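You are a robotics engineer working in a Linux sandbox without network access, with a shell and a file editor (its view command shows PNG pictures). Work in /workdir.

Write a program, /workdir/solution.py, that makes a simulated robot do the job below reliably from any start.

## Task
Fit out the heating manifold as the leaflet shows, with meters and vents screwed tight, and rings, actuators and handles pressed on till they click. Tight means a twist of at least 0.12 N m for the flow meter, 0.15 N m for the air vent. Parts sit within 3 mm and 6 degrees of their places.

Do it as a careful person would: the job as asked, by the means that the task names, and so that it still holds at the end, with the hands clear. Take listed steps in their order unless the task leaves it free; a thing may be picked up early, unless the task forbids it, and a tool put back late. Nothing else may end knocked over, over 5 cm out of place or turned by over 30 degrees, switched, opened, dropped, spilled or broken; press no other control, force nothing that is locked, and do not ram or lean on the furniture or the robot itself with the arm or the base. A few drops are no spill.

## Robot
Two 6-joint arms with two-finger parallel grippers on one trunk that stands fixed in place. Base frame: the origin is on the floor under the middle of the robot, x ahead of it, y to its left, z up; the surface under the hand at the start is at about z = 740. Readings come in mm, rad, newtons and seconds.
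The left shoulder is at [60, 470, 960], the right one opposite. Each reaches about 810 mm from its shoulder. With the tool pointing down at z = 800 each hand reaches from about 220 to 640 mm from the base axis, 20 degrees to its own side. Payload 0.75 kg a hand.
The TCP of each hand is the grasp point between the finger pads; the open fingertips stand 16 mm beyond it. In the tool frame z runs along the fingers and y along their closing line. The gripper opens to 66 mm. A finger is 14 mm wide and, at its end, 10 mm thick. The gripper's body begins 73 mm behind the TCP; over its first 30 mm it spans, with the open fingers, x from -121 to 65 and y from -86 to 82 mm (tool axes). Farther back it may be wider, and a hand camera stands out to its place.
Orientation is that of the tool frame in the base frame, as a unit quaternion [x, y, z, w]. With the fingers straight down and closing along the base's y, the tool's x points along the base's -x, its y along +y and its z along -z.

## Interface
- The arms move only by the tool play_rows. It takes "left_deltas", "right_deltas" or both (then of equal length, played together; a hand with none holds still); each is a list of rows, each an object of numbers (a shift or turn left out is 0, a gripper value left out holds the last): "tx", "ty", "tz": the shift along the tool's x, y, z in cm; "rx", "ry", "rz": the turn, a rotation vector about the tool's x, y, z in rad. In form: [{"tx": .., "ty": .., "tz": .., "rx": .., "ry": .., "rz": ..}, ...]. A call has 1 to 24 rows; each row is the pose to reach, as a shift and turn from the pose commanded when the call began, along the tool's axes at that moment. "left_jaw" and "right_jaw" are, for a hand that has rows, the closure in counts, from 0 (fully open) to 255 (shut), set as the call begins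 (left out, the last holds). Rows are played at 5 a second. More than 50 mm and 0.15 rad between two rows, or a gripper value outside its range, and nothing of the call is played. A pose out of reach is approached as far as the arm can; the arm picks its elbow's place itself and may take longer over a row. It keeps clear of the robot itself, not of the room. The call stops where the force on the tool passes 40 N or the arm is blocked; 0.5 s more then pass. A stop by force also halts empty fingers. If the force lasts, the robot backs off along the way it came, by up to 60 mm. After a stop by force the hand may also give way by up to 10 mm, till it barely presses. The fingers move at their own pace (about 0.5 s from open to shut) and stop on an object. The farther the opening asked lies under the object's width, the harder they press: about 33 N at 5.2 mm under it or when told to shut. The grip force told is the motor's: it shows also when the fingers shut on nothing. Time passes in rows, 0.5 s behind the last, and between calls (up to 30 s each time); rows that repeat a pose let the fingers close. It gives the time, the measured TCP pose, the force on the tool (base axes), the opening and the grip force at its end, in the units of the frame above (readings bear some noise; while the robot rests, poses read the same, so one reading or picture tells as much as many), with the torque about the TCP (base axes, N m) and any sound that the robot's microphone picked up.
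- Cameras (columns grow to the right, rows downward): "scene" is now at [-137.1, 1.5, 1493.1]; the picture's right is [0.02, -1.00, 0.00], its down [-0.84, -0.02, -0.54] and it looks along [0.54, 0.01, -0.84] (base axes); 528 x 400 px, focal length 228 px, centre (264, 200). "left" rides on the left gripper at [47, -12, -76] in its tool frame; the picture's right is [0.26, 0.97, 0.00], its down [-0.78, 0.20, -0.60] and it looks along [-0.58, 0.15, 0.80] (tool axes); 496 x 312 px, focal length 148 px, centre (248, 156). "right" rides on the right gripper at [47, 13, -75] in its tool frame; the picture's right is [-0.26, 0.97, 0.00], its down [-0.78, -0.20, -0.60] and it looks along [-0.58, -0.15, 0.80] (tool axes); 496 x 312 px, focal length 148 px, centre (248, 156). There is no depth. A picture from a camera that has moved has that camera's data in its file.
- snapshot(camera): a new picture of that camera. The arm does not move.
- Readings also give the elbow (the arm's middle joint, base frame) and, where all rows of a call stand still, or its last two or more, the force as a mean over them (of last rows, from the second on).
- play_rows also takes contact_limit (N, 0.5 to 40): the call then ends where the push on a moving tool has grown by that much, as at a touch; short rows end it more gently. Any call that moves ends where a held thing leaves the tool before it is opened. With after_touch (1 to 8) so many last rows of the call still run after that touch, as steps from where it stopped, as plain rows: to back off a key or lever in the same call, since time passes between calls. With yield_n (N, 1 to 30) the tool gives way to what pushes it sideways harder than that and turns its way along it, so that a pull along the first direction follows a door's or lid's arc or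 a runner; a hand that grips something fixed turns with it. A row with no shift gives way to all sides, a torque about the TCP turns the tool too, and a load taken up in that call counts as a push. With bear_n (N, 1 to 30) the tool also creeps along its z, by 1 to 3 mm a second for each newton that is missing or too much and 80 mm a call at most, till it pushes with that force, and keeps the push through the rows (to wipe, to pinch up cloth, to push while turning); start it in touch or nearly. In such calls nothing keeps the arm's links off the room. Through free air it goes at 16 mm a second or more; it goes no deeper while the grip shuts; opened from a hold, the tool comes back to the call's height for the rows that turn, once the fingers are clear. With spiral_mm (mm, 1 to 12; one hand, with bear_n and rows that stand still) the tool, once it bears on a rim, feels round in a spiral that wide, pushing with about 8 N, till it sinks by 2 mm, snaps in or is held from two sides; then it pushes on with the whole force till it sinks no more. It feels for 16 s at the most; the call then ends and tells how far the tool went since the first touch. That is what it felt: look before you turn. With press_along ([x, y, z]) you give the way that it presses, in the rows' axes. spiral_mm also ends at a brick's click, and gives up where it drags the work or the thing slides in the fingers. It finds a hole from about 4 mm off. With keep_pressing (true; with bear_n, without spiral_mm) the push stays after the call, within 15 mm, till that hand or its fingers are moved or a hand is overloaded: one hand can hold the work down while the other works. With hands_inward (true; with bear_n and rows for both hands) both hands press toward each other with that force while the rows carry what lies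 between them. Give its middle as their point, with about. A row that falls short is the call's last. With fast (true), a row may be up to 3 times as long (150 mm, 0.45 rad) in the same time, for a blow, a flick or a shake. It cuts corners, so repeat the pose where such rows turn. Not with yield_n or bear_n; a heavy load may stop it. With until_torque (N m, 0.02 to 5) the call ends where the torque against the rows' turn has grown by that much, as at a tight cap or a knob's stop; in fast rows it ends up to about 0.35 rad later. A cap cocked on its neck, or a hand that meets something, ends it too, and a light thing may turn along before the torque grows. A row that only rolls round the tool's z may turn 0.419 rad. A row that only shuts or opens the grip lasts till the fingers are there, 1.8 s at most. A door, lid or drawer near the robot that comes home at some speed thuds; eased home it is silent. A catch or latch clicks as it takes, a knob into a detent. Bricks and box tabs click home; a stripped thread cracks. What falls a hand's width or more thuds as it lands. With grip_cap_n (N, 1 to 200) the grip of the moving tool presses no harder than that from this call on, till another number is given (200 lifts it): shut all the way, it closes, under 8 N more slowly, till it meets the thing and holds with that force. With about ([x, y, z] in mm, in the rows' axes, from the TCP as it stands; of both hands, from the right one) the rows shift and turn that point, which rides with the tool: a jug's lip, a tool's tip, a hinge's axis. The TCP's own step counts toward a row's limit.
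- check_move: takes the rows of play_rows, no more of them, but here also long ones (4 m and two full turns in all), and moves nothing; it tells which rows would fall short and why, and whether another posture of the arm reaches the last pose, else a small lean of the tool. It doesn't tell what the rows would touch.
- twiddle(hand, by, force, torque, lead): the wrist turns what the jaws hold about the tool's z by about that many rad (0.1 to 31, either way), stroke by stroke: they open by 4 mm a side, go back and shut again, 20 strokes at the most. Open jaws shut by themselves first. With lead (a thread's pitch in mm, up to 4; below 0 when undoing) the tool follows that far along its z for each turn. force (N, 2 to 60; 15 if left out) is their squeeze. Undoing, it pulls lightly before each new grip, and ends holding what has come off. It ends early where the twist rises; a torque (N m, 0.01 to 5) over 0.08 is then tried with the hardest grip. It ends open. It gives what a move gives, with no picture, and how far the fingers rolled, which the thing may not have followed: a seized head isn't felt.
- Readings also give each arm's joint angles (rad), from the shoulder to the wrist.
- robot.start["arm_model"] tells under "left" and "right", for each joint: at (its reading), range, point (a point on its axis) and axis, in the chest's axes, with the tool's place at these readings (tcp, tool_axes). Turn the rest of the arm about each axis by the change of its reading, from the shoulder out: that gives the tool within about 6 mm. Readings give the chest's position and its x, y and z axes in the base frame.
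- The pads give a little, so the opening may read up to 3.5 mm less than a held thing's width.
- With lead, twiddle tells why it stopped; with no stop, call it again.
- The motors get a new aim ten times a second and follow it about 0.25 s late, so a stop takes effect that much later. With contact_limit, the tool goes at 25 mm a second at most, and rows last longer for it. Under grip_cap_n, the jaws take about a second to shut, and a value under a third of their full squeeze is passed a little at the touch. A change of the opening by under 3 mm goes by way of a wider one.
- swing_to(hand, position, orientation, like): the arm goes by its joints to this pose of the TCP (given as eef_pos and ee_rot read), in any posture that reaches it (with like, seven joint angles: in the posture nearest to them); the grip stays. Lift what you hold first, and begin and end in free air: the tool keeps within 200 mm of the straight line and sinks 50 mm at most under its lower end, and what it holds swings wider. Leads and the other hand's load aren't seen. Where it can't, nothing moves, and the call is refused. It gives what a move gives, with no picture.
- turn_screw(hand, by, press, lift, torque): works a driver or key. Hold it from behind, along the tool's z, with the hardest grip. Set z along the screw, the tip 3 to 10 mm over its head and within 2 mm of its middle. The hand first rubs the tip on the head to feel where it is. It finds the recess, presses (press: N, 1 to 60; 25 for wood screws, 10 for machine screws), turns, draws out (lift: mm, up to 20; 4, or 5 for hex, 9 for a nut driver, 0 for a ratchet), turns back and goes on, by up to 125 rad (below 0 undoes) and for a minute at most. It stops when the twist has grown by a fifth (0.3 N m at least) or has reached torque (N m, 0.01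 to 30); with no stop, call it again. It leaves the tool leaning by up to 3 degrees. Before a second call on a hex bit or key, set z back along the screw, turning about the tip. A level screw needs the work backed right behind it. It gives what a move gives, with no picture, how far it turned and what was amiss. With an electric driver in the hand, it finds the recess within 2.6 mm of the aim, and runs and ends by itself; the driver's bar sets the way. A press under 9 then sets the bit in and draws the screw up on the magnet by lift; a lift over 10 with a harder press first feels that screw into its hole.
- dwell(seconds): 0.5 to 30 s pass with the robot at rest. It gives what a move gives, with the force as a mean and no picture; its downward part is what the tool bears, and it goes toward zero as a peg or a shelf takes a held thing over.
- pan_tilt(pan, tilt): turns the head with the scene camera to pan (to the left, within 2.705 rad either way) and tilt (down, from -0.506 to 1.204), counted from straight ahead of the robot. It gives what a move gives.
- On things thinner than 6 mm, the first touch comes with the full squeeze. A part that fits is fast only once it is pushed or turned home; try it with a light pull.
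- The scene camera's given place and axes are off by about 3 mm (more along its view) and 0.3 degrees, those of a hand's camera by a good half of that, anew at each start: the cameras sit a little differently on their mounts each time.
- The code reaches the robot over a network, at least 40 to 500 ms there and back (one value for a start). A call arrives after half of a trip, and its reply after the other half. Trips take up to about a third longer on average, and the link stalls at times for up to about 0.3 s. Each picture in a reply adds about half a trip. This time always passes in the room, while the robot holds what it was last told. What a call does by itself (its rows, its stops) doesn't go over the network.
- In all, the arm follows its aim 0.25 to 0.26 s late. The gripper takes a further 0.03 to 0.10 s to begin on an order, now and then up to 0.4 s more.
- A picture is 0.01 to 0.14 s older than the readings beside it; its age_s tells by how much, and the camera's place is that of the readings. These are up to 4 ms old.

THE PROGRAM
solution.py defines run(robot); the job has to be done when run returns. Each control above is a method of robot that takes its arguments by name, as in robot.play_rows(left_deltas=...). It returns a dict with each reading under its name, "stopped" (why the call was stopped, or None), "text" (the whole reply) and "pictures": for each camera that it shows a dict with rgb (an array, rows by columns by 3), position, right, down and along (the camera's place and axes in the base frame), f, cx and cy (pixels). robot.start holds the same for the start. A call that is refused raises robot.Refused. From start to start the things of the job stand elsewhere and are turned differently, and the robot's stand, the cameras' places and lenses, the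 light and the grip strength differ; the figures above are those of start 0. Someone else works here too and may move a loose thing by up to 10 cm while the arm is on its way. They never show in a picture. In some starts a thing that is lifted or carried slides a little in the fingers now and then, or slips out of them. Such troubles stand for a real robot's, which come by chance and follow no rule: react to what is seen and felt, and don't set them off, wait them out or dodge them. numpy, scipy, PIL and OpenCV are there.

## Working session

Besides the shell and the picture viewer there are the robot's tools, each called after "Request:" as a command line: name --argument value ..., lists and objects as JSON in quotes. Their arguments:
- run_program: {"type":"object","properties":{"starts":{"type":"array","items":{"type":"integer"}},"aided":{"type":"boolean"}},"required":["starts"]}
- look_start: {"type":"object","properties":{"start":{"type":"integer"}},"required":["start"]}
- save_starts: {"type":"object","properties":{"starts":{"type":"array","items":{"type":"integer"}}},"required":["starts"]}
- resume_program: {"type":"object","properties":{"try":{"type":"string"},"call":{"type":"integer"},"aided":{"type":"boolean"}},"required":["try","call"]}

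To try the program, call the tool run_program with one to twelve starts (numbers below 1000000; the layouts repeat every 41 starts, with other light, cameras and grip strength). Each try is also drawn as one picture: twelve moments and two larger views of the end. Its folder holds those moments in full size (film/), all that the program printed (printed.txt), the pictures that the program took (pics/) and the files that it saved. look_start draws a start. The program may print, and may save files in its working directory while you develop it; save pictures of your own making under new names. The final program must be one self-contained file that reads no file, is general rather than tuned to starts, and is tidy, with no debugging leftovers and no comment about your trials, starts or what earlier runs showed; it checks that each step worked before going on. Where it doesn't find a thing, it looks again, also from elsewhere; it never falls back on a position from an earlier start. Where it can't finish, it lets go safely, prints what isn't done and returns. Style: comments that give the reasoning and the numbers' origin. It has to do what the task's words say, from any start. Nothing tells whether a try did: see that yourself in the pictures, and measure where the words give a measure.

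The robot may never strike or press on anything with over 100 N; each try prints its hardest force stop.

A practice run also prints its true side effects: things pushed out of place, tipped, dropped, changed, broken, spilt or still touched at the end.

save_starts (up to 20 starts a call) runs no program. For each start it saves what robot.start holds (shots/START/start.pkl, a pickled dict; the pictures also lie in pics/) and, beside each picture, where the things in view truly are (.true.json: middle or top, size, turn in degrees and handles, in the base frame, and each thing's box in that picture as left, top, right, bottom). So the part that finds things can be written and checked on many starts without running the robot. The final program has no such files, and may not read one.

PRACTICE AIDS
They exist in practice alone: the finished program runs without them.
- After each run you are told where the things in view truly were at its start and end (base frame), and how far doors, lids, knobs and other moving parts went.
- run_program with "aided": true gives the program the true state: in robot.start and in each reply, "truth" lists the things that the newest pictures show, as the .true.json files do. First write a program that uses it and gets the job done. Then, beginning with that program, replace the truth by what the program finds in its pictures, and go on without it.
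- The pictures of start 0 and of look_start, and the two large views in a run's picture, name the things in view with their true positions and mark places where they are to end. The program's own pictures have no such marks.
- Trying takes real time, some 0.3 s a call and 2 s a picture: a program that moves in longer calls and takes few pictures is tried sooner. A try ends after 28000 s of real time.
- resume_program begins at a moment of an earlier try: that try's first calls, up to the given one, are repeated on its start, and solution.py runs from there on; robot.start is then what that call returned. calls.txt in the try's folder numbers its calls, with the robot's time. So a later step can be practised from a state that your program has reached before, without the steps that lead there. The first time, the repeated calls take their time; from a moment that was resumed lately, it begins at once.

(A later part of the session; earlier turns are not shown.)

```bash
cd /workdir; cat src/g_plan.py
```

```text
from f_scene import *  # DEV

# ---------------------------------------------------------------- room for the hand

def box_points(low, high, step):
    """Points on the faces of a box."""
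    axes = [np.linspace(a, b, int(np.ceil((b - a) / step)) + 1) for a, b in zip(low, high)]
    grid = np.stack(np.meshgrid(*axes), -1).reshape(-1, 3)
    return grid[((grid == low) | (grid == high)).any(1)]


# The gripper in the tool frame. Fingers: shut, but thickened by the least play of 3.5 mm a side.
# Body: the rail, the hand's camera, the housing on the other side, and the wrist.
FINGERS = np.array([[x, side * y, z] for z in (16, 11, 5, -2, -10, -19, -29, -40, -51, -62, -73) for side in (-1, 1)
                    for x in finger_half_width(z) * np.linspace(-1, 1, 3 if z > -5 else 5)
                    for y in (0.01, 3.5 + finger_thickness(z))], np.float32)
BODY = np.vstack([box_points(np.array(low), np.array(high), 24) for low, high in (
    ((-20, -84, -80), (20, 84, PALM)), ((35, -22, -73), (58, 22, -72)), ((64, -22, -90), (65, 22, -83)),
    ((-121, -24, -97), (-38, 24, -96)), ((-121, -24, -135), (-120, 24, -116)),
    ((-38, -35, -225), (32, 35, -90)))]).astype(np.float32)
BODY = BODY[np.unique(np.round(BODY / 12), axis=0, return_index=True)[1]]


def finger_points(tools, widths):
    """The fingers at these poses, set for parts of these widths."""
    tools = tools.astype(np.float32)
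    spread = (np.asarray(widths)[..., None] / 2 * tools[..., :3, 1]).astype(np.float32)
    return apply(tools, FINGERS) + np.sign(FINGERS[:, 1:2]) * spread[..., None, :]


class Heights:
    """A plan of how high things stand, 1 mm a cell, widened by several margins."""

    CORNER, SHAPE = np.array([100, -850]), (780, 1600)
    MARGINS = (1.5, 3.5, 5.5, 8.5, 16.5)
    PLAY = (3.5, 4.5, 5.5, 7.0)      # how far beside a part each finger opens, for each of the first four
    TRAVEL_FLOOR = TABLE_Z + 98      # over a flow meter on the board, in case one has been moved

    def __init__(self, solids):
        plan = np.full(self.SHAPE, 10 * TABLE_Z, np.uint16)      # in tenths of a millimetre
        for solid in sorted(solids, key=lambda s: s[:, 2].max()):
            outline = cv2.convexHull(np.round(16 * (solid[:, :2] - self.CORNER)[:, ::-1]).astype(np.int32))
            cv2.fillConvexPoly(plan, outline, round(10 * solid[:, 2].max()), shift=4)
        self.plans = [cv2.dilate(plan, np.ones((3, 3)))]
        for step in np.diff(self.MARGINS).astype(int):
            disc = norm(pixel_grid((-step, -step), (2 * step + 1,) * 2)) < step + 0.4
            self.plans.append(cv2.dilate(self.plans[-1], disc.astype(np.uint8)))

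    def cells(self, points):
        rows, columns = (np.clip(points[..., k] + np.float32(0.5 - self.CORNER[k]), 0, self.SHAPE[k] - 1).astype(np.int32) for k in (0, 1))
        return rows * self.SHAPE[1] + columns

    def gap(self, points, level):
        """How far a set of points (last but one axis) stays above everything."""
        return (points[..., 2] - np.float32(0.1) * self.plans[level].take(self.cells(points))).min(-1)

    def room(self, tools, widths, eased=0):
        """For each pose the number of margins (0 to 4) by which the fingers pass; 0 if the body doesn't.

        The more the limits are eased (0 to 2), the closer the hand may come to things.
        """
        room = np.zeros(len(tools), int)
        left = np.flatnonzero(self.gap(apply(tools.astype(np.float32), BODY), 3 - eased) > 6 - 2.7 * eased)
        fingers = finger_points(tools[left], np.broadcast_to(widths, len(tools))[left])
        for level in range(4):
            free = self.gap(fingers, level) > (1.2, -1.5, -2.5)[eased]
            left, fingers = left[free], fingers[free]
            room[left] += 1
        return room

    def free_to_travel(self, tools, arm):
        """Whether the hand and its load keep well clear of everything at these poses."""
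        points = [finger_points(tools, arm.opening), apply(tools, BODY)]
        if arm.load:
            points.append(apply(tools @ arm.load.pose, arm.load.kind.points))
        points = np.concatenate(points, -2)
        points[..., 0] = np.maximum(points[..., 0], TRUNK_FRONT + 20)      # the robot keeps clear of its trunk by itself
        return (self.gap(points, 4) > 14) & (points[..., 2].min(-1) > self.TRAVEL_FLOOR)

    def spots(self, radius, table_edge):
        """Places on the table or the board with level ground within a radius, and how far that reaches."""
        plan = self.plans[0][::4, ::4]
        level = (cv2.morphologyEx(plan, cv2.MORPH_GRADIENT, np.ones((2, 2))) == 0) & (plan < 10 * (TABLE_Z + BOARD_HEIGHT + 1))
        level[:max(0, int(table_edge + 10 - self.CORNER[0]) // 4)] = False
        reach = 4 * cv2.distanceTransform(level.astype(np.uint8), cv2.DIST_L2, 5)
        cells = np.argwhere(reach > radius)
        return np.column_stack([4 * cells + self.CORNER, plan[tuple(cells.T)] / 10]), reach[tuple(cells.T)]


# ---------------------------------------------------------------- grasps and plans
#
# Plans are compared by a cost in which 1 is about as bad as leaning the hand by 45 degrees.

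# tool: the tool's pose in the part's frame as the fingers come; held: the same once they have shut.
# width: what they shut to; span: what they have to clear when open.
GRASP = np.dtype([("tool", float, (4, 4)), ("held", float, (4, 4)), ("width", float), ("span", float), ("cost", float)])


def square_grasps(kind):
    """The grasps that close squarely across a part's axis; the fingers may come at any angle to it.

    Held at 45 degrees, a lying part is brought upright by leaning the hand over from one side to the other.
    """
    found = []
    x, z = np.meshgrid(np.arange(-27, 27.1), np.arange(0.25, kind.length, 0.5) - kind.length / 2)
    # A handle may be held across its thickness, at the hub or on a wing, or by the wings' ends.
    for across, aside in ((0, 0), (0, -21), (0, 21), (1, 0)) if kind.winged else ((1, 0),):
        # How far the part stands out toward a finger, over the plane in which the finger lies.
        relief = np.zeros_like(x)
        for s in kind.stack:
            half = s[across] * (np.abs(x) < s[1 - across]) if kind.winged else np.sqrt(np.maximum(s[0] ** 2 - x ** 2, 0))
            relief = np.maximum(relief, half * (z > s[-2]) * (z < s[-1]))
        points, relief = np.column_stack([x[relief > 0], 0 * x[relief > 0], z[relief > 0]]), relief[relief > 0]
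        side = pose(np.zeros(3), turn((1 - across) * np.pi / 2 * EZ))
        for slant, hold, depth in itertools.product(range(-144, 145, 8), kind.holds, (0, 4, 8, 11, 14.5)):
            along = turn(slant * DEG * EY) @ -EZ
            tool = tool_pose(aside * EX + (hold - kind.length / 2) * EZ - depth * along, along, EY)
            u, _, w = apply(inverse(tool), points).T
            inside = np.minimum(FINGER_TIP - w, finger_half_width(w) - np.abs(u))
            half = relief[inside > -1.5].max()
            touched = (inside > 0.5) & (w > -10) & (relief > half - 0.15)
            if not touched.any() or w.min() < PALM + 14:
                continue
            # A short line of contact lets the part swivel, and one near the pad's rim may be missed.
            line, margin = np.ptp(points[touched, 2]), inside[touched].max()
            if line >= 5 and margin >= 2.4:
                # Thin stems and wings, a handle's span and a hexagon's corners are poor holds.
                poor = half > 25 or half < 5 or (kind is METER and half > 12)
                found.append((side @ tool, side @ tool, 2 * half, 2 * half,
                              0.25 * max(0, 6 - margin) + 0.15 * max(0, 9 - line)
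                              + 0.01 * abs(hold - kind.holds[0]) + 0.8 * poor + 0.05 * abs(aside)))
    return np.array(found, GRASP)


def awkward_grasps(kind, square):
    """Grasps that only serve to get a hemmed-in part into the open."""
    # With half the usual play, or askew, so that closing swings a slim part into line; a light
    # handle gives way the most.
    found = [(tool, held, width, span - 3.5, cost + 1.5) for tool, held, width, span, cost in square]
    slim = square[square["width"] < 24]
    for tip, swivel in itertools.product((0, -17, 17, -28, 28), (0, -17, 17)) if kind.winged else ((-17, 0), (17, 0)):
        askew = np.hypot(tip, swivel) * DEG
        twist = pose(8 * EZ) @ pose(np.zeros(3), turn([tip * DEG, 0, swivel * DEG])) @ pose(-8 * EZ)
        # The pads meet the part over some 16 mm, which takes that much more opening.
        found += [(tool @ twist, held, width, (span + 16 * np.sin(askew)) / np.cos(askew), cost + 1.5 + 2 * askew)
                  for tool, held, width, span, cost in slim if askew]
    # End to end along the part's axis; a handle by the height of one wing.
    ends = [([0, y, 3.5], 14) for y in (-17, 17)] if kind.winged else [([0, 0, 0], kind.length)] * (kind.length < 55)
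    for (middle, width), azimuth, depth in itertools.product(ends, range(0, 360, 15) if kind.winged else [0], (6, 10, 13.5)):
        along = heading(azimuth * DEG)
        tool = tool_pose(middle - depth * along, along, EZ)
        found.append((tool, tool, width, width, 1.5 + 0.05 * depth))
    return np.array(found, GRASP)


def frames_of(kind, placed):
    """All the poses in which a part would look as it does at this one."""
    frames = placed @ kind.symmetries
    return np.concatenate([frames, frames @ pose(np.zeros(3), turn(np.pi * EY))]) if kind is RING else frames


CAP_TILT = 14 * DEG      # enough for the upper rim to lead the lower one by 8 mm
STRAIGHT_UP = pose([60 * EZ])


def tipped(frame, tilt):
    """A level cap's pose once it has been turned about its upper inner rim, so that its lower rim stands back."""
    rim = frame[:3, 3] - CAP.length / 2 * frame[:3, 2] + 17 * EZ
    return pose(rim, turn(tilt * np.cross(frame[:3, 2], EZ))) @ shifted(frame, -rim)


class Plan:
    """To take a thing, seen as lying in a frame, with an arm by a grasp; cost counts all that follows, too."""

    def __init__(self, cost, thing, arm, grasp, frame):
        self.cost, self.thing, self.arm, self.grasp, self.frame = cost, thing, arm, grasp, frame
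        self.seat = None      # where to fit it, or else ...
        self.rest = None      # ... the pose at which to set it down, or else ...
        self.avoid = None     # ... it goes anywhere in the open, maybe away from this point


class Drag:
    """To press on a thing with shut fingers, from a tool pose, and slide it along the ground by a shift."""

    def __init__(self, cost, thing, arm, start, shift):
        self.cost, self.thing, self.arm, self.start, self.shift = cost, thing, arm, start, shift


class Planner:
    DETOUR = 2.5         # setting a part down and taking it up again
    EASY = 3.2           # up to this, a part is taken as it lies

    def __init__(self, scene, arms):
        self.scene, self.arms = scene, arms
        self.square = {kind: square_grasps(kind) for kind in KINDS}
        self.any_grasp = {kind: np.concatenate([square, awkward_grasps(kind, square)]) for kind, square in self.square.items()}
        self.setbacks = []      # tool poses at which something went wrong

    def rate(self, arms, heights, tools, spans, away=STRAIGHT_UP, eased=0):
        """Each arm's cost of working at these tool poses; inf where the hand can't, or can't make the moves away.

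        Plans are made with stricter limits than they are carried out with (eased), as no grip comes out quite as planned.
        """
        costs = np.full((len(arms), len(tools)), np.inf)
        lean, skew = np.arccos(np.clip(-tools[:, 2, 2], -1, 1)), np.abs(tools[:, 2, 1])
        left = np.flatnonzero((lean < (58 + 5 * eased) * DEG) & (skew < 0.7 + 0.05 * eased))
        for arm, row in zip(arms, costs):
            q = arm.joints(np.concatenate([[tools[left]], away[:, None] @ tools[left]]))
            # Leave the joints some room for corrections, more so where the elbow or the wrist is nearly straight.
            slack = np.minimum(q - JOINT_LOW, JOINT_HIGH - q).min((0, 2))
            straight = np.minimum(q[..., 2] - 0.48, q[..., 4] - 0.32).min(0)
            strain = np.maximum(0, 1 - straight / 0.38) + 0.15 * np.abs(q[0, :, 3]) + 0.04 * np.abs(q[0, :, 5])
            row[left] = np.where((slack > 0.06 - 0.028 * eased) & (straight > -0.04 * eased), strain, np.inf)
        left = np.flatnonzero(np.isfinite(costs).any(0))
        passed = [tools[left], *(move @ tools[left] for move in away if move[2, 2] < 0.99)]      # a tilt needs room of its own
        room = np.min([heights.room(t, np.broadcast_to(spans, len(tools))[left], eased) for t in passed], 0)
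        costs[:, left] += np.array([np.inf, 2.5, 1.0, 0.3, 0.0])[room] + (lean[left] / (45 * DEG)) ** 2 + 1.5 * skew[left]
        for setback in self.setbacks:
            distance, rotation = apart(tools[left], setback)
            costs[:, left] += 1.2 * np.exp(-(distance / 20) ** 2 - (rotation / 0.6) ** 2)
        return costs

    def options(self, heights, kind, placed, grasps, away=STRAIGHT_UP, eased=0):
        """For each arm and grasp, the least cost of holding a part at this pose, and the frame that gives it."""
        frames = frames_of(kind, placed)
        table = np.stack([self.rate(self.arms, heights, (batch[:, None] @ grasps["tool"]).reshape(-1, 4, 4),
                                    np.tile(grasps["span"], len(batch)), away, eased).reshape(len(self.arms), len(batch), -1)
                          for batch in np.split(frames, max(1, len(frames) // 12))], 1).reshape(len(self.arms), len(frames), -1)
        return table.min(1), frames[table.argmin(1)]

    def takings(self, thing, grasps, gone=(), eased=0):
        """The options for taking a thing up, if some other things were gone."""
        seat = self.scene.seat_around(thing)
        return self.options(Heights(self.scene.solids([thing, *gone], seat)), thing.kind, thing.pose, grasps, self.away_from(seat), eased)

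    def fittings(self, seat, gone):
        """For each arm and square grasp, the cost of fitting a part held so, if some things were gone."""
        grasps = self.square[seat.kind]
        return grasps["cost"] + self.options(Heights(self.scene.solids(gone, seat)), seat.kind, self.scene.seat_pose(seat),
                                             grasps, self.away_from(seat))[0]

    def away_from(self, seat):
        """The moves that take a part from a seat, or from the ground, back along the way by which it comes."""
        if seat is None:
            return STRAIGHT_UP
        placed = self.scene.seat_pose(seat)
        if seat.kind is CAP:
            hooking = tipped(shifted(placed, 15 * placed[:3, 2] + 4 * EZ), CAP_TILT)
            return np.array([hooking @ inverse(placed), pose((seat.mouth + 12) * placed[:3, 2] + 10 * EZ)])
        return pose([(seat.mouth + 40) * EZ])

    def resting_places(self, heights, kind, tilts, arm=None, avoid=None):
        """(cost, pose) for setting a part down, maybe by a given arm: where both get at it, and where either does with ease."""
        places = []
        for tilt in tilts:
            upright = tilt in (0, 180)
            spots, reach = heights.spots(12 + (kind.radius if upright else norm(kind.points).max()), self.scene.table_edge)
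            # Near the table's edge a part might roll off, and near the manifold it would be in the way.
            costs = np.maximum(60 - reach, 0) / 40 + np.maximum(self.scene.table_edge + 90 - spots[:, 0], 0) / 50
            costs[~self.scene.in_work_area(spots) | (apply(inverse(self.scene.manifold.pose), spots)[:, 0] > -235)] = np.inf
            if arm:
                costs += np.maximum(norm(spots[:, :2] - arm.shoulder[:2]) - 560, 0) / 3
            if avoid is not None:
                costs += np.maximum(230 - norm(spots[:, :2] - avoid[:2]), 0) / 15
            # An upright hand works best from 330 to 530 mm from its shoulder.
            stretch = [(np.maximum(np.abs(norm(spots[:, :2] - a.shoulder[:2]) - 430) - 100, 0) / 90) ** 2 for a in self.arms]
            for strain in [sum(stretch)] * (6 if upright else 2) + stretch * (2 if upright else 1):
                if not np.isfinite(costs).any():
                    break
                best = np.argmin(costs + strain)
                for azimuth in np.arange(0, 180 if upright else 360, 30) if kind.winged or not upright else (0,):
                    rotation = turn(azimuth * DEG * EZ) @ turn(tilt * DEG * EY)
                    places.append((costs[best] + kind.rests[tilt], pose(spots[best] + kind.lowest(rotation) * EZ, rotation)))
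                costs[norm(spots - spots[best]) < 35] = np.inf
        return places

    def fitting(self, thing, seat):
        """The first step of the best way to get a thing onto a seat, or None."""
        kind, grasps = thing.kind, self.square[thing.kind]
        taking, frames = self.takings(thing, grasps)
        if np.isinf(taking).all():
            return None
        heights, holding = Heights(self.scene.solids([thing])), grasps["cost"]
        fitting = self.fittings(seat, [thing])
        total, rests = taking + fitting, np.full(taking.shape, None)
        places, tables = [], []
        # Resting places are dear to rate, so each batch is only tried if the plan is still poor.
        for batch, good in (([0], self.DETOUR), ([tilt for tilt in kind.rests if tilt], 2 * self.DETOUR + 2)):
            if total.min() < fitting.min() + good + 0.5:
                break
            more = self.resting_places(heights, kind, batch)
            places, tables = places + more, tables + [self.options(heights, kind, rest, grasps)[0] for _, rest in more]
            if not places:
                continue
            onward, table = fitting, np.array(tables)
            for _ in range(3):      # the cost from having it in hand, with up to three more stops
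                from_place = (table + onward).min((1, 2)) + [cost for cost, _ in places] + self.DETOUR
                by_place = table + holding + from_place[:, None, None]
                onward = np.minimum(fitting, by_place.min(0))
            better = taking + by_place.min(0) < total
            total, rests = np.where(better, taking + by_place.min(0), total), np.where(better, by_place.argmin(0), rests)
        best = np.unravel_index(total.argmin(), total.shape)
        if np.isinf(total[best]):
            return None
        plan = Plan(total[best], thing, self.arms[best[0]], grasps[best[1]], frames[best])
        plan.seat, plan.rest = (seat, None) if rests[best] is None else (None, places[rests[best]][1])
        return plan

    def moving(self, thing, avoid=None, eased=0):
        """The best way to take a thing by any grasp at all and put it in the open, or None."""
        grasps = self.any_grasp[thing.kind]
        costs, frames = self.takings(thing, grasps, eased=eased)
        costs = costs + grasps["cost"]
        best = np.unravel_index(costs.argmin(), costs.shape)
        if np.isinf(costs[best]):
            return None
        plan = Plan(costs[best], thing, self.arms[best[0]], grasps[best[1]], frames[best])
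        plan.avoid = avoid
        return plan

    def clearing(self, thing, grasps):
        """A plan that moves another part out of the way to a thing, if that makes taking it much easier."""
        def ease(gone):
            return (self.takings(thing, grasps, gone)[0] + grasps["cost"]).min()

        # A leaning hand reaches over parts up to 230 mm away.
        gone = sorted((t for t in self.scene.parts() if t is not thing and norm(t.middle - thing.middle) < 230),
                      key=lambda t: -norm(t.middle - thing.middle))
        now, freed = ease([]), ease(gone)
        if now < self.EASY or not freed + 1.5 < now:
            return None
        for other in list(gone):
            if ease([t for t in gone if t is not other]) <= min(max(freed + 0.7, self.EASY), now - 1.5):
                gone.remove(other)
        return min(filter(None, (self.moving(other, thing.middle) for other in gone)), key=lambda plan: plan.cost, default=None)

    def dragging(self, thing):
        """The best way to slide a thing that is out of any good grasp's reach to a better place, or None."""
        kind, grasps, shut = thing.kind, self.square[thing.kind], -7      # shut fingers need no play
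        heights, points = Heights(self.scene.solids([thing])), apply(thing.pose, np.vstack([kind.points, kind.points / 2]))

        def rate(tools):
            """The fingertips may sink by 4 mm under the thing's top."""
            return np.minimum(*(self.rate(self.arms, heights, shifted(tools, -4 * EZ), shut, eased=e) + 1.5 * e for e in (1, 2)))

        # The fingertips' lowest corner is set on the thing's top; the nearer to its middle, the less it tips.
        tools = np.array([pointing_down(0 * EZ, yaw * DEG, lean * DEG * heading(azimuth * DEG)) for yaw in range(0, 360, 10)
                          for lean in range(0, 57, 7) for azimuth in range(0, 360, 12 if lean else 360)])
        corners = finger_points(tools, shut)
        lowness = np.exp(corners[..., 2:].min(1, keepdims=True) - corners[..., 2:])
        tools = shifted(tools, -(lowness * corners).sum(1) / lowness.sum(1))
        top = points[points[:, 2] > points[:, 2].max() - 1]
        asides = np.unique(np.round(np.multiply.outer([0, 0.3, 0.5, 0.7], top[::len(top) // 6 + 1] - top.mean(0)).reshape(-1, 3) / 5), axis=0) * 5
        starts = np.concatenate([shifted(tools, top.mean(0) + aside) for aside in asides])
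        tipping = np.repeat(0.01 * norm(asides) ** 2, len(tools))
        best = np.argsort(np.concatenate([rate(batch).min(0) for batch in np.split(starts, len(asides))]) + tipping)[:300]
        starts, tipping, drags = starts[best], tipping[best], []
        for way in heading(np.arange(0, 360, 20) * DEG):
            costs = rate(starts)
            for length in range(15, 121, 15):
                # Under the load the sticking joints fall some 10 mm short.
                end, shift = shifted(thing.pose, length * way), (length + 10) * way
                costs = np.maximum(costs, rate(shifted(starts, shift)))
                if heights.gap(points + length * way, 0) < -3 or end[0, 3] < self.scene.table_edge + 50 or np.isinf(costs).all():
                    break
                ease = min((self.options(heights, kind, end, grasps)[0] + grasps["cost"]).min(), 12)
                k, i = np.unravel_index((costs + tipping).argmin(), costs.shape)
                nearer = norm(thing.middle - self.arms[k].shoulder) - norm(end[:3, 3] - self.arms[k].shoulder)
                if ease < 12 or nearer > 0:
                    drags.append(Drag(3 + (costs[k, i] + tipping[i] + ease) / 2 - nearer / 100, thing, self.arms[k], starts[i], shift))
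        return min(drags, key=lambda drag: drag.cost, default=None)

    def blockers(self, seat):
        """The loose parts that have got onto a seat, or else those that hem it in."""
        near = [t for t in self.scene.parts() if norm(t.middle - self.scene.seat_pose(seat)[:3, 3]) < 150]
        now = self.fittings(seat, []).min() if near else 0
        return ([t for t in near if self.scene.seat_around(t) is seat]
                or [t for t in near if now > self.EASY and self.fittings(seat, [t]).min() + 2 < now])

    def freeing(self, thing, avoid=None):
        """The best way to get a thing that can't be fitted from where it lies into the open, or None."""
        plan = self.clearing(thing, self.square[thing.kind]) or self.moving(thing, avoid)
        if (not plan or plan.cost > 4.5) and thing.middle[2] < TABLE_Z + 60:
            plan = min(filter(None, (plan, self.dragging(thing))), key=lambda plan: plan.cost, default=None)
        return plan or self.clearing(thing, self.any_grasp[thing.kind]) or self.moving(thing, avoid, eased=1)

    def next_step(self, seat):
        """What to do next for a seat, or None."""
        blockers = self.blockers(seat)
        for thing in blockers:
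            plan = self.freeing(thing, thing.middle)
            if plan:
                return plan
        if any(self.scene.seat_around(thing) is seat for thing in blockers):
            return None
        things = self.scene.parts(seat.kind)
        plans = [self.fitting(thing, seat) for thing in things]
        # Something seen only once may be a mistake.
        plan = min(filter(None, plans), key=lambda plan: plan.cost + 2 * max(0, 2 - plan.thing.belief), default=None)
        if plan:
            return self.clearing(plan.thing, self.square[seat.kind]) or plan
        return next(filter(None, map(self.freeing, things)), None)
```

```bash
cd /workdir; sed -n 1,300p src/h_work.py
```

```text
from g_plan import *  # DEV

# ---------------------------------------------------------------- handling a part

class Load:
    """A part between the fingers. They fix its y and keep its axis square to y; it may still slide and swivel."""

    def __init__(self, kind, held, width, odds):
        self.kind, self.width, self.odds = kind, width, min(odds, 7.0)
        self.pose = self.gripped = held       # in the tool frame: as known now, and as expected from the grip
        self.spreads = np.array([0.9, 0.9, 0.03])

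    def moved(self, change):
        """The gripped pose after a slide along the tool's x and z and a swivel about its y."""
        return pose(self.gripped[:3, 3] + [change[0], 0, change[1]], turn(change[2] * EY) @ self.gripped[:3, :3])

    def observe(self, eyes, view):
        """Corrects the pose by a picture; returns whether that showed the part."""
        slid = [self.pose @ pose(share * self.kind.length * EZ) for share in (-0.25, 0.25)]
        swivelled = [self.pose @ pose(np.zeros(3), turn(by * EY)) for by in (-0.5, 0.5)]
        s = eyes.best_reading(view, self.kind, view.tool @ np.array([self.pose, *slid, *swivelled]))
        if s.seen < 0.5:
            return False
        self.odds += s.odds_toward((view.tool @ self.gripped)[:3, 2])
        if self.odds < 0:      # it was taken end for end
            self.gripped, self.odds = self.gripped @ pose(np.zeros(3), turn(np.pi * EY)), -self.odds
        axes, expected = view.tool[:3, :3], view.tool @ self.gripped
        slides, swivel = axes[:, [0, 2]], np.cross(axes[:, 1], expected[:3, 2])
        axis = s.axis_toward(expected[:3, 2])
        weight = np.zeros((3, 3))
        weight[:2, :2], weight[2, 2] = slides.T @ s.weight @ slides, swivel @ s.axis_weight @ swivel + 1e-3
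        seen = np.append(np.linalg.solve(weight[:2, :2], slides.T @ s.weight @ (s.middle - expected[:3, 3])),
                         np.arctan2(axis @ swivel, axis @ expected[:3, 2]))
        if misfit(seen, np.linalg.inv(np.linalg.inv(weight) + np.diag(self.spreads ** 2))) > 20:
            self.spreads = np.array([5.0, 5.0, 0.25])      # it has slid, so the picture knows better
        self.pose = self.moved(np.linalg.solve(weight + np.diag(self.spreads ** -2), weight @ seen))
        return True


class WayIn:
    """The line along which a held part comes to its seat, turned as in a given frame."""

    def __init__(self, scene, arm, seat, frame):
        self.scene, self.arm, self.seat, self.load = scene, arm, seat, arm.load
        self.local, self.axis = inverse(scene.manifold.pose) @ frame, scene.seat_pose(seat)[:3, 2]

    def goal(self, out):
        """The tool pose at which the part is this far out of its place."""
        return shifted(self.scene.manifold.pose @ self.local, out * self.axis) @ inverse(self.load.pose)

    def hooked(self, depth, up, tilt):
        """The tool pose at which a tilted cap has its upper rim so far over the pipe, and so much too high."""
        level = self.goal(self.seat.entry - depth) @ self.load.pose
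        return shifted(tipped(level, tilt), up * EZ) @ inverse(self.load.pose)

    def remaining(self):
        return (self.arm.tool @ self.load.pose - self.scene.seat_pose(self.seat))[:3, 3] @ self.axis

    def resistance(self):
        return self.arm.force @ self.axis

    def bear(self, rows, force, **options):
        self.arm.stay(rows, bear_n=force, press_along=(-self.axis @ self.arm.tool[:3, :3]).tolist(), **options)


class Twist:
    """Tells from the wrist's torque whether a screwed part is tight.

    The wrist's own friction (about 0.06 N m) shows in the readings; those taken while the part is loose tell how much.
    """

    def __init__(self, torque):
        self.torque, self.loose, self.snug = torque, [0.06], []

    def take(self, reading, stopped):
        twist = reading - np.median(self.loose)
        # Once the part has been snug for a while, a single low reading doesn't make it loose again.
        if stopped or max([twist] + self.snug[-2:] * (len(self.snug) >= 3)) > 0.6 * self.torque:
            self.snug.append(max(twist, 0))
        else:
            self.loose, self.snug = self.loose + [reading], []

    @property
    def tight(self):
        """Readings scatter by 0.03 N m, so one has to be far over the mark, a few well over it, or many just over it."""
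        return any(len(self.snug) >= least and np.mean(self.snug[-count:]) > factor * self.torque
                   for least, count, factor in ((2, 1, 2.3), (4, 3, 1.6), (14, 8, 1.15)))


class Stuck(Trouble):
    """A part didn't go in, and is still in the fingers."""


class Hands:
    """The steps that the job is made of. Each checks its outcome and raises Trouble if that is wrong."""

    def __init__(self, robot):
        self.robot, self.scene = robot, Scene()
        self.arms = [Arm(robot, "left"), Arm(robot, "right")]
        self.planner = Planner(self.scene, self.arms)
        self.parked = set()
        self.last_seen = {}      # for each kind, where a part of it was last in a hand
        self.suspects = []       # points at which something may have gone astray

    # -------- getting there

    def way_up(self, arm, q, heights):
        """Joint readings from q upward, 10 mm apart, and the index of the first from which the hand may travel."""
        poses = shifted(arm.true(q), np.arange(10, 260, 10)[:, None] * EZ)
        ups = arm.joints(poses)
        straight = np.cumprod(arm.reaches(poses) & (ups[:, 2] > 0.52) & (np.abs(ups - np.vstack([q, ups[:-1]])) < 0.3).all(1))
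        way = np.vstack([q, ups[straight > 0]])
        # Where the arm is too short to go on straight up, the shoulder lifts it as a whole.
        way = np.vstack([way, way[-1] - np.outer(0.016 * np.arange(1, 31), np.eye(6)[1])])
        free = heights.free_to_travel(arm.true(way), arm)
        return way, int(free.argmax()) if free.any() else len(way) - 1

    def travel(self, arm, goal, descend=True):
        """Goes up, over and (with descend) straight down to a pose; the other arm first makes way."""
        for other in self.arms:
            if other is not arm:
                self.park(other)
        self.parked.discard(arm)
        self.go_over(arm, goal, descend)

    def go_over(self, arm, goal, descend):
        if not arm.reaches(goal):
            raise Trouble("a pose is out of reach")
        heights = Heights(self.scene.solids())
        (up, i), (down, j) = (self.way_up(arm, q, heights) for q in (arm.q, arm.joints(goal)))
        for extra in range(0, 30, 2):
            rise, fall = up[:i + extra + 1], down[:j + extra + 1]
            over = np.linspace(rise[-1], fall[-1], 40)
            if heights.free_to_travel(arm.true(over), arm).all():
                break
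        else:
            raise Trouble("there is no free way")
        distances, rotations = apart(arm.true(over[:-1]), arm.true(over[1:]))
        over = np.linspace(over[0], over[-1], int(max(distances.max() / 32, rotations.max() / 0.1) * 39) + 2)
        # The top is held for a row, so that the lagging arm doesn't cut the corner on its way down.
        fall = fall if descend else fall[j:]
        stopped = arm.follow(np.vstack([rise[2::2], over, *([fall[-1], fall[:-1:2][::-1]] if len(fall) > 1 else [])]))
        self.feel_load(arm)
        if stopped:
            raise Trouble("the way was stopped: %s" % stopped)

    def park(self, arm):
        """High up in front of its own shoulder, an arm is clear of the other one and of everything on the table."""
        if arm not in self.parked:
            self.go_over(arm, pointing_down([330, arm.shoulder[1] * 1.06, 1060]), True)
            self.parked.add(arm)

    def hover(self, arm, goal):
        """Goes to where the hand's camera has a good view of what lies at the goal, and takes a picture."""
        backed = shifted(goal, -np.outer([70, 45, 20], goal[:3, 2]))
        backed = backed[arm.reaches(backed) & (apply(backed, BODY)[..., 0].min(-1) > TRUNK_FRONT + 10)]
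        self.travel(arm, [*backed, goal][0], descend=False)
        return arm.look()

    def look_over(self, point, yaw=0.0, back=0.0, arm=None, search=True):
        """Takes in a picture of a point from above. With yaw 0 the camera looks away from the arm's shoulder."""
        arm = arm or min(self.arms, key=lambda arm: norm(arm.shoulder - point))
        outward = unit((point - arm.shoulder) * [1, 1, 0])
        yaw += np.arctan2(*outward[1::-1])
        # The camera looks 36 degrees past the fingers, so they hang before the point; if that is too far out, nearer in.
        poses = np.array([pointing_down([*(point - back * heading(yaw) - inward * outward)[:2], max(point[2] + 90, TABLE_Z + 135)],
                                        yaw, lean * outward) for inward in [*range(0, 200, 20), -40, -80] for lean in (0.0, 0.3)])
        poses = poses[arm.reaches(poses) & (Heights(self.scene.solids()).gap(apply(poses, BODY), 4) > -60)]
        if not len(poses):
            return None
        if not arm.load:
            arm.aim_jaws(FULL_OPENING)
        self.travel(arm, poses[0], descend=False)
        view = arm.look()
        self.scene.observe(view, search)
        return view

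    def rise(self, arm):
        """Goes straight up till the hand is free to travel; returns why it was stopped, or None."""
        way, top = self.way_up(arm, arm.q, Heights(self.scene.solids()))
        return arm.follow(way[np.r_[1:top:2, top]]) if top else None

    # -------- taking and leaving

    def feel_load(self, arm):
        if arm.load and arm.opening < 3:
            kind, arm.load = arm.load.kind, None
            self.last_seen[kind] = arm.tool[:3, 3] * [1, 1, 0] + TABLE_Z * EZ
            raise Trouble("the %s slipped out" % kind.name)

    def best_tool(self, arm, heights, frames, held, span, away=STRAIGHT_UP):
        """Of the frames that a part may take, the one that suits the hand best, and the opening to work with."""
        tools = frames @ inverse(held)
        for eased in range(3):
            costs = self.planner.rate([arm], heights, tools, span, away, eased)[0] + 0.1 * apart(tools, arm.tool)[1]
            best = costs.argmin()
            if np.isfinite(costs[best]):
                room = heights.room(tools[best:best + 1], span, eased)[0]
                return frames[best], min(span + 2 * heights.PLAY[room - 1], FULL_OPENING)
        raise Trouble("there is no room for the hand")

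    def sight(self, thing, view):
        """Takes in a picture that has to show the thing."""
        before = thing.sightings[-1]
        self.scene.observe(view)
        if thing.sightings[-1] is before or thing not in self.scene.things:
            thing.belief -= 1
            self.scene.tidy()
            raise Trouble("the %s isn't where it was" % thing.kind.name)

    def pick(self, plan):
        arm, thing, kind = plan.arm, plan.thing, plan.thing.kind
        grasp, held, width, span, _ = plan.grasp
        seat = self.scene.seat_around(thing)
        self.last_seen[kind] = thing.middle

        def choose(frames):
            if not len(frames):
                raise Trouble("the %s lies otherwise than it seemed" % kind.name)
            return self.best_tool(arm, Heights(self.scene.solids([thing], seat)), frames, inverse(grasp), span,
                                  self.planner.away_from(seat))

        # Should this fail, the next plan will rather try another way.
        self.planner.setbacks.append(plan.frame @ grasp)
        arm.aim_jaws(FULL_OPENING)
        view = self.hover(arm, plan.frame @ grasp)
        thing.doubt()
        self.sight(thing, view)
        frame, _ = choose(frames_of(kind, thing.pose))
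        # A second look from just over the part: it is sharper, and someone may have moved the part meanwhile.
        tips = finger_points(frame @ grasp, width)[:, 2].min()
        self.travel(arm, shifted(frame @ grasp, max(apply(frame, kind.points)[:, 2].max() + 8 - tips, 22) * EZ))
        self.sight(thing, arm.look())
        frames = frames_of(kind, thing.pose)
        frame, opening = choose(frames[apart(frames, frame)[1] < 0.45])
        goal = frame @ grasp
        self.planner.setbacks[-1] = goal
        arm.aim_jaws(opening)
        arm.settle(shifted(goal, (arm.tool[2, 3] - goal[2, 3]) * EZ), EZ, 1.0)
        if arm.opening > opening + 2:
            arm.stay()
        stopped = arm.move(goal, 8)
        if not stopped:
            arm.settle(goal, EZ, 1.0)
        thing.doubt(touched=True)
        if stopped or arm.tool[2, 3] - goal[2, 3] > 3.5:
            raise Trouble("the fingers met something on their way to the %s" % kind.name)
        arm.grip(0)
        # The pads give by up to 3.5 mm, and a hexagon is 3.5 mm narrower over its flats.
        if not -5.5 < arm.opening - width < 2.5:
            closed = arm.opening
            arm.grip(opening)
            thing.belief -= 1.5
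            raise Trouble("the fingers closed to %.0f mm on the %s, not to %.0f" % (closed, kind.name, width))
        # Closing squares the part up with the pads; what remains of the hand's miss is a slide and a swivel.
        load, missed = Load(kind, inverse(held), width, thing.odds), inverse(arm.tool) @ goal @ inverse(held)
        slide, swivel = missed[:3, 3] - load.pose[:3, 3], rotvec(missed[:3, :3] @ load.pose[:3, :3].T)[1]
        load.pose = load.gripped = load.moved([slide[0], slide[2], swivel])
        if thing.axis[2] < 0.999 or span != width:
            load.spreads = np.array([1.3, 1.3, 0.07])
        arm.load = load
        self.scene.forget(thing)
        self.lift(arm, seat)
        self.planner.setbacks.pop()

    def drag(self, plan):
        """The pads grip better than the table does, so a part under a pressing fingertip comes along."""
        arm, thing, planned = plan.arm, plan.thing, plan.thing.middle
        arm.aim_jaws(FULL_OPENING)
        self.travel(arm, shifted(plan.start, 25 * EZ))
        thing.doubt()
        self.sight(thing, arm.look())
        start = shifted(plan.start, thing.middle - planned)
        self.planner.setbacks.append(start)
        arm.grip(0)
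        arm.move(shifted(start, 6 * EZ), 6)
        arm.settle(shifted(start, 6 * EZ), EZ, 1.0)
        path = arm.joints(shifted(start, np.r_[np.zeros(5), np.linspace(0, 1, 15)][:, None] * plan.shift + 2 * EZ))
        arm.follow(path, bear_n=3, press_along=(-start[2, :3]).tolist())
        self.rise(arm)
        self.scene.forget(thing)
        self.look_over(thing.middle + plan.shift / 2)

    def lift(self, arm, seat):
        """Takes the load up, first drawing it out of a seat or from under the manifold if it lies there."""
        if seat:
            shifts = [(seat.mouth + 10) * self.scene.seat_pose(seat)[:3, 2]]
        else:
            heights, points = Heights(self.scene.solids()), apply(arm.tool @ arm.load.pose, arm.load.kind.points)
            shifts = [reach * heading(azimuth) for reach in range(0, 70, 10) for azimuth in np.arange(12) * 30 * DEG]
            shift = next((s for s in shifts if heights.gap(points + s + 45 * EZ, 0) > 0 and self.planner.rate(
                [arm], heights, shifted(arm.tool, s + 15 * EZ)[None], arm.load.width, pose([45 * EZ]), 1) < np.inf), 0 * EZ)
            shifts = [15 * EZ, shift + 15 * EZ] if shift.any() else [24 * EZ]
        stopped = any(arm.move(goal, 8) for goal in [shifted(arm.tool, s) for s in shifts]) or self.rise(arm)
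        self.feel_load(arm)
        if stopped:
            raise Trouble("the lift was stopped: %s" % arm.stopped)

    def let_go(self, arm, opening):
        arm.restate_command()
```

```bash
cd /workdir; sed -n 301,600p src/h_work.py
```

```text
        arm.grip(opening)
        arm.load = None

    def set_down(self, arm, rest):
        load, kind = arm.load, arm.load.kind
        frame, _ = self.best_tool(arm, Heights(self.scene.solids()), frames_of(kind, rest), load.pose, load.width)
        view = self.hover(arm, frame @ inverse(load.pose))
        self.scene.observe(view)
        load.observe(self.scene.eyes, view)
        heights = Heights(self.scene.solids())
        if heights.gap(apply(rest, kind.points), 2) < -2:
            raise Trouble("the place for the %s is taken" % kind.name)
        frame, opening = self.best_tool(arm, heights, frames_of(kind, rest), load.pose, load.width)
        goal = frame @ inverse(load.pose)
        self.travel(arm, shifted(goal, 14 * EZ))
        # The soft arm turns 1.5 mm too many into a touch of 2 N or so.
        if not arm.move(shifted(goal, -1.5 * EZ), 4) and arm.tool[2, 3] > goal[2, 3] + 1.8:
            arm.settle(goal, EZ, 4.0)
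        self.feel_load(arm)
        self.let_go(arm, opening + 4)
        self.scene.expect(kind, rest, load.odds)
        self.last_seen[kind] = rest[:3, 3]
        self.rise(arm)

    def put_away(self, arm, avoid=None):
        """Sets the load down at the best place that its grip allows."""
        load, kind, heights = arm.load, arm.load.kind, Heights(self.scene.solids())
        places = self.planner.resting_places(heights, kind, kind.rests, arm, avoid)
        # At worst it is let go just as it hangs under upright fingers, when these or it are nearly down.
        for cost, rest in places[::3]:
            hanging = pointing_down(0 * EZ, np.arctan2(*(rest[:3, 3] - arm.shoulder)[1::-1])) @ load.pose
            up = max(-apply(hanging, kind.points)[:, 2].min(), FINGER_TIP + 4) - kind.lowest(rest[:3, :3])
            places.append((cost + 8, shifted(hanging, rest[:3, 3] + up * EZ)))
        costs = [cost + self.planner.rate([arm], heights, frames_of(kind, rest) @ inverse(load.pose), load.width).min()
                 for cost, rest in places]
        if not np.isfinite(costs).any():
            raise Trouble("there is no place for the %s" % kind.name)
        self.set_down(arm, places[np.argmin(costs)][1])

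    # -------- fitting

    def aim(self, arm, high):
        """Finds the manifold and the load anew in a picture, and returns whether the load showed.

        From high up, the hand looks on till the manifold is sure.
        """
        view = arm.look()
        self.scene.observe(view, search=False)
        showed = arm.load is not None and arm.load.observe(self.scene.eyes, view)
        for yaw in (0.0, 1.0, -1.0, 2.0) * high:
            if self.scene.manifold.missed == 0 and self.scene.manifold.agreeing >= 2:
                return showed
            self.look_over(apply(self.scene.manifold.pose, [[-90, 0, 100]])[0], yaw, 60, arm, search=False)
        if high:
            raise Trouble("the manifold isn't where it was")
        return showed

    def line_up(self, arm, seat):
        """Brings the load before its seat, by pictures from two heights; returns its way in and the opening to let go with."""
        scene, load, showed = self.scene, arm.load, False
        scene.manifold.doubt(1.0)
        for high in (True, False):
            frame, opening = self.best_tool(arm, Heights(scene.solids(bare=seat)), frames_of(seat.kind, scene.seat_pose(seat)),
                                            load.pose, load.width, self.planner.away_from(seat))
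            way = WayIn(scene, arm, seat, frame)
            self.travel(arm, way.goal(seat.mouth + 12), descend=not high)
            showed |= self.aim(arm, high)
        if not showed or angle((arm.tool @ load.pose)[:3, 2], frame[:3, 2]) > 0.6:
            self.planner.setbacks.append(way.goal(0))
            raise Trouble("the %s isn't in the fingers as it was thought to be" % seat.kind.name)
        return way, opening

    def probe(self, arm, seat, way):
        """One try at the way in. It goes in stages, since 6 mm too far on a rim are only some 10 N on the soft arm."""
        arm.move(way.goal(seat.mouth + 4.5), 4)
        arm.settle(way.goal(seat.mouth + 4.5), way.axis, 0.5, 2.0)
        self.trace("over", arm, way.remaining())  # DEV
        if way.remaining() > seat.mouth + 6.5 and way.resistance() > 10:
            self.suspects.append(self.scene.seat_pose(seat)[:3, 3])
            raise Trouble("something is in the way of the %s" % seat.name)
        for out in sorted({max(out, seat.thread) for out in (seat.mouth - 5.5, seat.entry - 5.5, 0)}, reverse=True):
            arm.move(way.goal(out), 6 if out > seat.entry - 7 and way.remaining() < seat.mouth else 3)
            self.feel_load(arm)
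            self.trace("stage %d" % out, arm, way.remaining())  # DEV
            if way.remaining() > out + (1.5 if way.resistance() > 7.5 else 3):
                return

    def press_in(self, arm, seat, way):
        """Sets an upright part in; where it meets a rim, the robot's spiral feels for the hole."""
        self.probe(arm, seat, way)
        if way.remaining() > seat.thread + 2.5 and not arm.clicked:
            way.bear(2, 12, spiral_mm=4.5)
            self.trace("spiral", arm, way.remaining())  # DEV

    def click_home(self, arm, way):
        """Presses harder and harder till a click is heard; returns whether it was."""
        for force in (14, 20, 26):
            if not arm.clicked and way.remaining() < 6:
                way.bear(6, force)
                self.trace("push %d" % force, arm, way.remaining())  # DEV
        return arm.clicked

    def slip_on(self, arm, seat, way):
        """Puts a cap on as one does a lid: tilted, its upper rim is hooked over the pipe, which then guides it.

        A level push strays up and down by 2 mm, which is several times the cap's play.
        """
        def slide(*corners):
            """Goes along a chain of (depth, up, tilt)."""
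            arm.follow(arm.joints(np.array([way.hooked(*at) for a, b in zip(corners, corners[1:]) for at in np.linspace(a, b, 6)[1:]])))
            self.trace("slide %s" % (corners[-1],), arm, way.remaining())  # DEV

        for up in (2.5, 4.0, 1.5):
            before, hooked, level = (-4.5, up, CAP_TILT), (6.5, -3.5, CAP_TILT), (10, -3, 0)
            arm.move(way.hooked(*before), 4)
            arm.settle(way.hooked(*before), way.axis, 0.8, 2.0)
            self.trace("over, lean %.0f %s" % (angle(arm.tool[:3, 2], -EZ) / DEG, arm.side), arm, way.remaining())  # DEV
            # In till the sides touch; down till the rim bears with some 5 N; then level, and on over the pipe's end.
            slide(before, (6, up, CAP_TILT), hooked)
            slide(hooked, (7, -3.5, CAP_TILT / 2), level)
            self.feel_load(arm)
            if way.remaining() < seat.entry - 6:
                # Pushed 3.5 mm too far it is home, and the manifold, which slides at 10 N, stays. A cocked cap is rocked home.
                home = np.array([seat.entry + 3.5, 0, 0])
                slide(level, home)
                for rock in ([0, 3, 0.07], [0, -3, -0.07], [1.5, 3, 0], [1.5, -3, 0]):
                    if way.remaining() > 1.2:
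                        slide(home, home + rock, home)
                return

    def fit(self, arm, seat):
        """Puts the load on its seat and lets go of it."""
        load = arm.load
        way, opening = self.line_up(arm, seat)
        arm.clicked = False
        (self.slip_on if seat.kind is CAP else self.press_in)(arm, seat, way)
        self.scene.manifold.doubt(1.5)
        for _ in range(3):
            # A part that stands further out than this may be cocked in its hole.
            home = self.click_home(arm, way) if seat.clicks else way.remaining() < seat.thread + 2.5
            self.feel_load(arm)
            if not home:
                break
            self.let_go(arm, opening)
            if arm.clicked or not seat.clicks:
                seat.filled, seat.done = True, seat.clicks
                self.rise(arm)
                return
            # The catch has popped out again under the opening fingers.
            arm.grip(0)
            arm.load = load
        short = way.remaining()
        self.planner.setbacks.append(way.goal(0))
        arm.move(way.goal(seat.mouth + 10), 6)
        # It may have slid in the fingers, or have been taken end for end.
        load.spreads, load.odds = np.maximum(load.spreads, [2.0, 2.0, 0.08]), min(load.odds, 2.5)
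        raise Stuck("the %s stuck %.0f mm short" % (seat.name, short))

    def sits(self, seat, allowed):
        """Whether pictures show a part in its seat, at most so far out; and all that they show of it."""
        scene, sightings, outs, weights = self.scene, [], [], []
        for yaw in (0.0, 1.3, -1.3, 2.2):
            view = self.look_over(scene.seat_pose(seat)[:3, 3], yaw, 70, search=False)
            t = scene.seat_pose(seat)
            cocked = pose(7 * EZ, turn(np.vstack([0 * EZ, 0.45 * heading(np.arange(4) * np.pi / 2)])))
            s = view and scene.eyes.best_reading(view, seat.kind, [t, *(t @ cocked)])
            if not s or s.seen < 0.5:
                continue
            sightings.append(s)
            # Where on the seat's axis the part is seen, if it is on that axis.
            axis, miss = t[:3, 2], s.middle - t[:3, 3]
            out = axis @ s.weight @ miss / misfit(axis, s.weight)
            self.trace("inspect seen %.2f out %.1f sd %.1f off %.1f tilt %.0f" % (s.seen, out, misfit(axis, s.weight) ** -0.5, misfit(s.middle - t[:3, 3] - out * axis, loosened(s.weight, 1.0)), angle(s.axis, axis) / DEG), seat)  # DEV
            upright = angle(s.axis_toward(axis), axis) < 0.25 and s.odds_toward(axis) > -2
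            if upright and misfit(miss - out * axis, loosened(s.weight, 1.0)) < 12:
                outs.append(out)
                weights.append(misfit(axis, s.weight))
                if np.average(outs, weights=weights) + (yaw < 2) * sum(weights) ** -0.5 < allowed:
                    return True, sightings
        return False, sightings

    def inspect(self, seat):
        """Makes sure that a part sits in its place, or on its thread; if it doesn't, it counts as loose again."""
        well, sightings = self.sits(seat, 2.6 + 1.6 * seat.thread)
        if not well:
            seat.filled = seat.done = False
            seat.turned, self.last_seen[seat.kind] = 0.0, self.scene.seat_pose(seat)[:3, 3]
            self.suspects.append(self.last_seen[seat.kind])
            if sightings:
                sharpest = min(sightings, key=lambda s: s.blur)
                self.scene.expect(seat.kind, sharpest.pose, sharpest.odds)
            raise Trouble("the %s doesn't sit in its place" % seat.name)

    def stroke_range(self, heights, arm, tool, width):
        """The joints for the start of the longest clockwise roll that has room, and that roll's length."""
        q = np.tile(arm.joints(tool), (109, 1))
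        q[:, 5] = arm.sign * np.linspace(-2.7, 2.7, 109)
        room = heights.room(arm.true(q), width)
        for least in (3, 2, 1):
            # For each roll, how many more follow it without a break.
            runs = np.array([np.cumprod(room[i:i + 55] >= least).sum() for i in range(len(q))])
            if runs.max() > (30 if least > 1 else 8):
                break
        else:
            raise Trouble("there is no room to turn")
        return q[runs.argmax()], 0.05 * (runs.max() - 1)

    def take_hold(self, arm, goal, widths):
        """Shuts the fingers on a screwed part, to a width in a range; returns the pose at which that worked.

        The part gets wider toward its foot, so a wrong width tells whether the hand is too high or too low.
        """
        for _ in range(4):
            if apart(arm.tool, goal)[0] > 2.4:
                arm.settle(goal, EZ)
            arm.grip(0)
            if widths[0] < arm.opening < widths[1]:
                return goal
            goal = shifted(goal, (arm.tool[2, 3] - goal[2, 3] + (2.5 if arm.opening > widths[0] else -2.5)) * EZ)
            arm.grip(widths[1] + 6)
        raise Trouble("the fingers missed the part that is to be screwed in")

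    def screw(self, seat, twist, hold, widths, steps):
        """Turns a part by strokes of the wrist, with the TCP so high over its foot, till it is tight or has been snug for so many steps."""
        scene, kind, width = self.scene, seat.kind, widths[0] + 3.5

        def grip_point():
            return scene.seat_pose(seat)[:3, 3] + (hold - kind.length / 2) * EZ

        arm = min(self.arms, key=lambda arm: norm(arm.shoulder - grip_point()))
        q, stroke = self.stroke_range(Heights(scene.solids(bare=seat)), arm, pointing_down(grip_point()), width)
        arm.aim_jaws(FULL_OPENING)
        self.travel(arm, arm.true(q), descend=False)
        self.aim(arm, False)
        goal = pose(grip_point(), arm.true(q)[:3, :3])
        above = shifted(goal, (kind.length + seat.thread + 3 + FINGER_TIP - hold) * EZ)
        arm.grip(width + 8)
        arm.move(above)
        arm.settle(above, EZ, 1.0)
        if not arm.move(goal, 8):
            arm.settle(goal, EZ)
        limit = seat.turned + 4.5 * 2 * np.pi
        while not twist.tight and seat.turned < limit and len(twist.snug) < steps:
            goal = self.take_hold(arm, goal, widths)
            opening, left = max(width, arm.opening) + 8, stroke
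            while not twist.tight and left > 0.05:
                # The thread has three turns; then the twist rises within half a rad, so that bit goes in short steps.
                if twist.snug:
                    went = arm.roll(min(0.12, left), 0.13)
                else:
                    went = arm.roll(left, 0.3 if seat.turned + left < 17 else 0.12, until_torque=seat.torque)
                twist.take(arm.moment[2], arm.stopped)
                # Fingers that slip for long work their way off the part, so they take it anew after 0.6 rad.
                seat.turned, left = seat.turned + went, min(left - max(went, 0.05), 0.6 if twist.snug else np.inf)
                note("twist", round(seat.turned, 2), round(arm.moment[2], 3), arm.stopped and "STOP", arm.reply[arm.side + "_finger_force"], arm.robot.yaw(kind, arm), arm.opening)  # DEV
            self.let_go(arm, opening)
            if not twist.tight:
                arm.roll((q[5] - arm.q[5]) * arm.sign, 0.4)
        scene.manifold.doubt(1.5)
        self.rise(arm)

    def tighten(self, seat):
        twist = Twist(seat.torque)
        # A meter is spun by the round collar over its hexagon. A weak grip slips on that at about the
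        # twist that is asked for; then the fingertips go down to the hexagon itself.
        for hold, widths, steps in ((45, (16, 27), 7), (33.5, (21, 27), 27)) if seat.kind is METER else ((59, (27, 35), 20),):
            if not twist.tight:
                self.screw(seat, twist, hold, widths, steps)
        if not twist.tight:
            raise Trouble("the %s doesn't get tight" % seat.name)
        if seat.turned < 16 and not self.sits(seat, 2.6)[0]:
            raise Trouble("the %s got tight before its three turns" % seat.name)

    def trace(self, *words):  # DEV
        pass  # DEV
```

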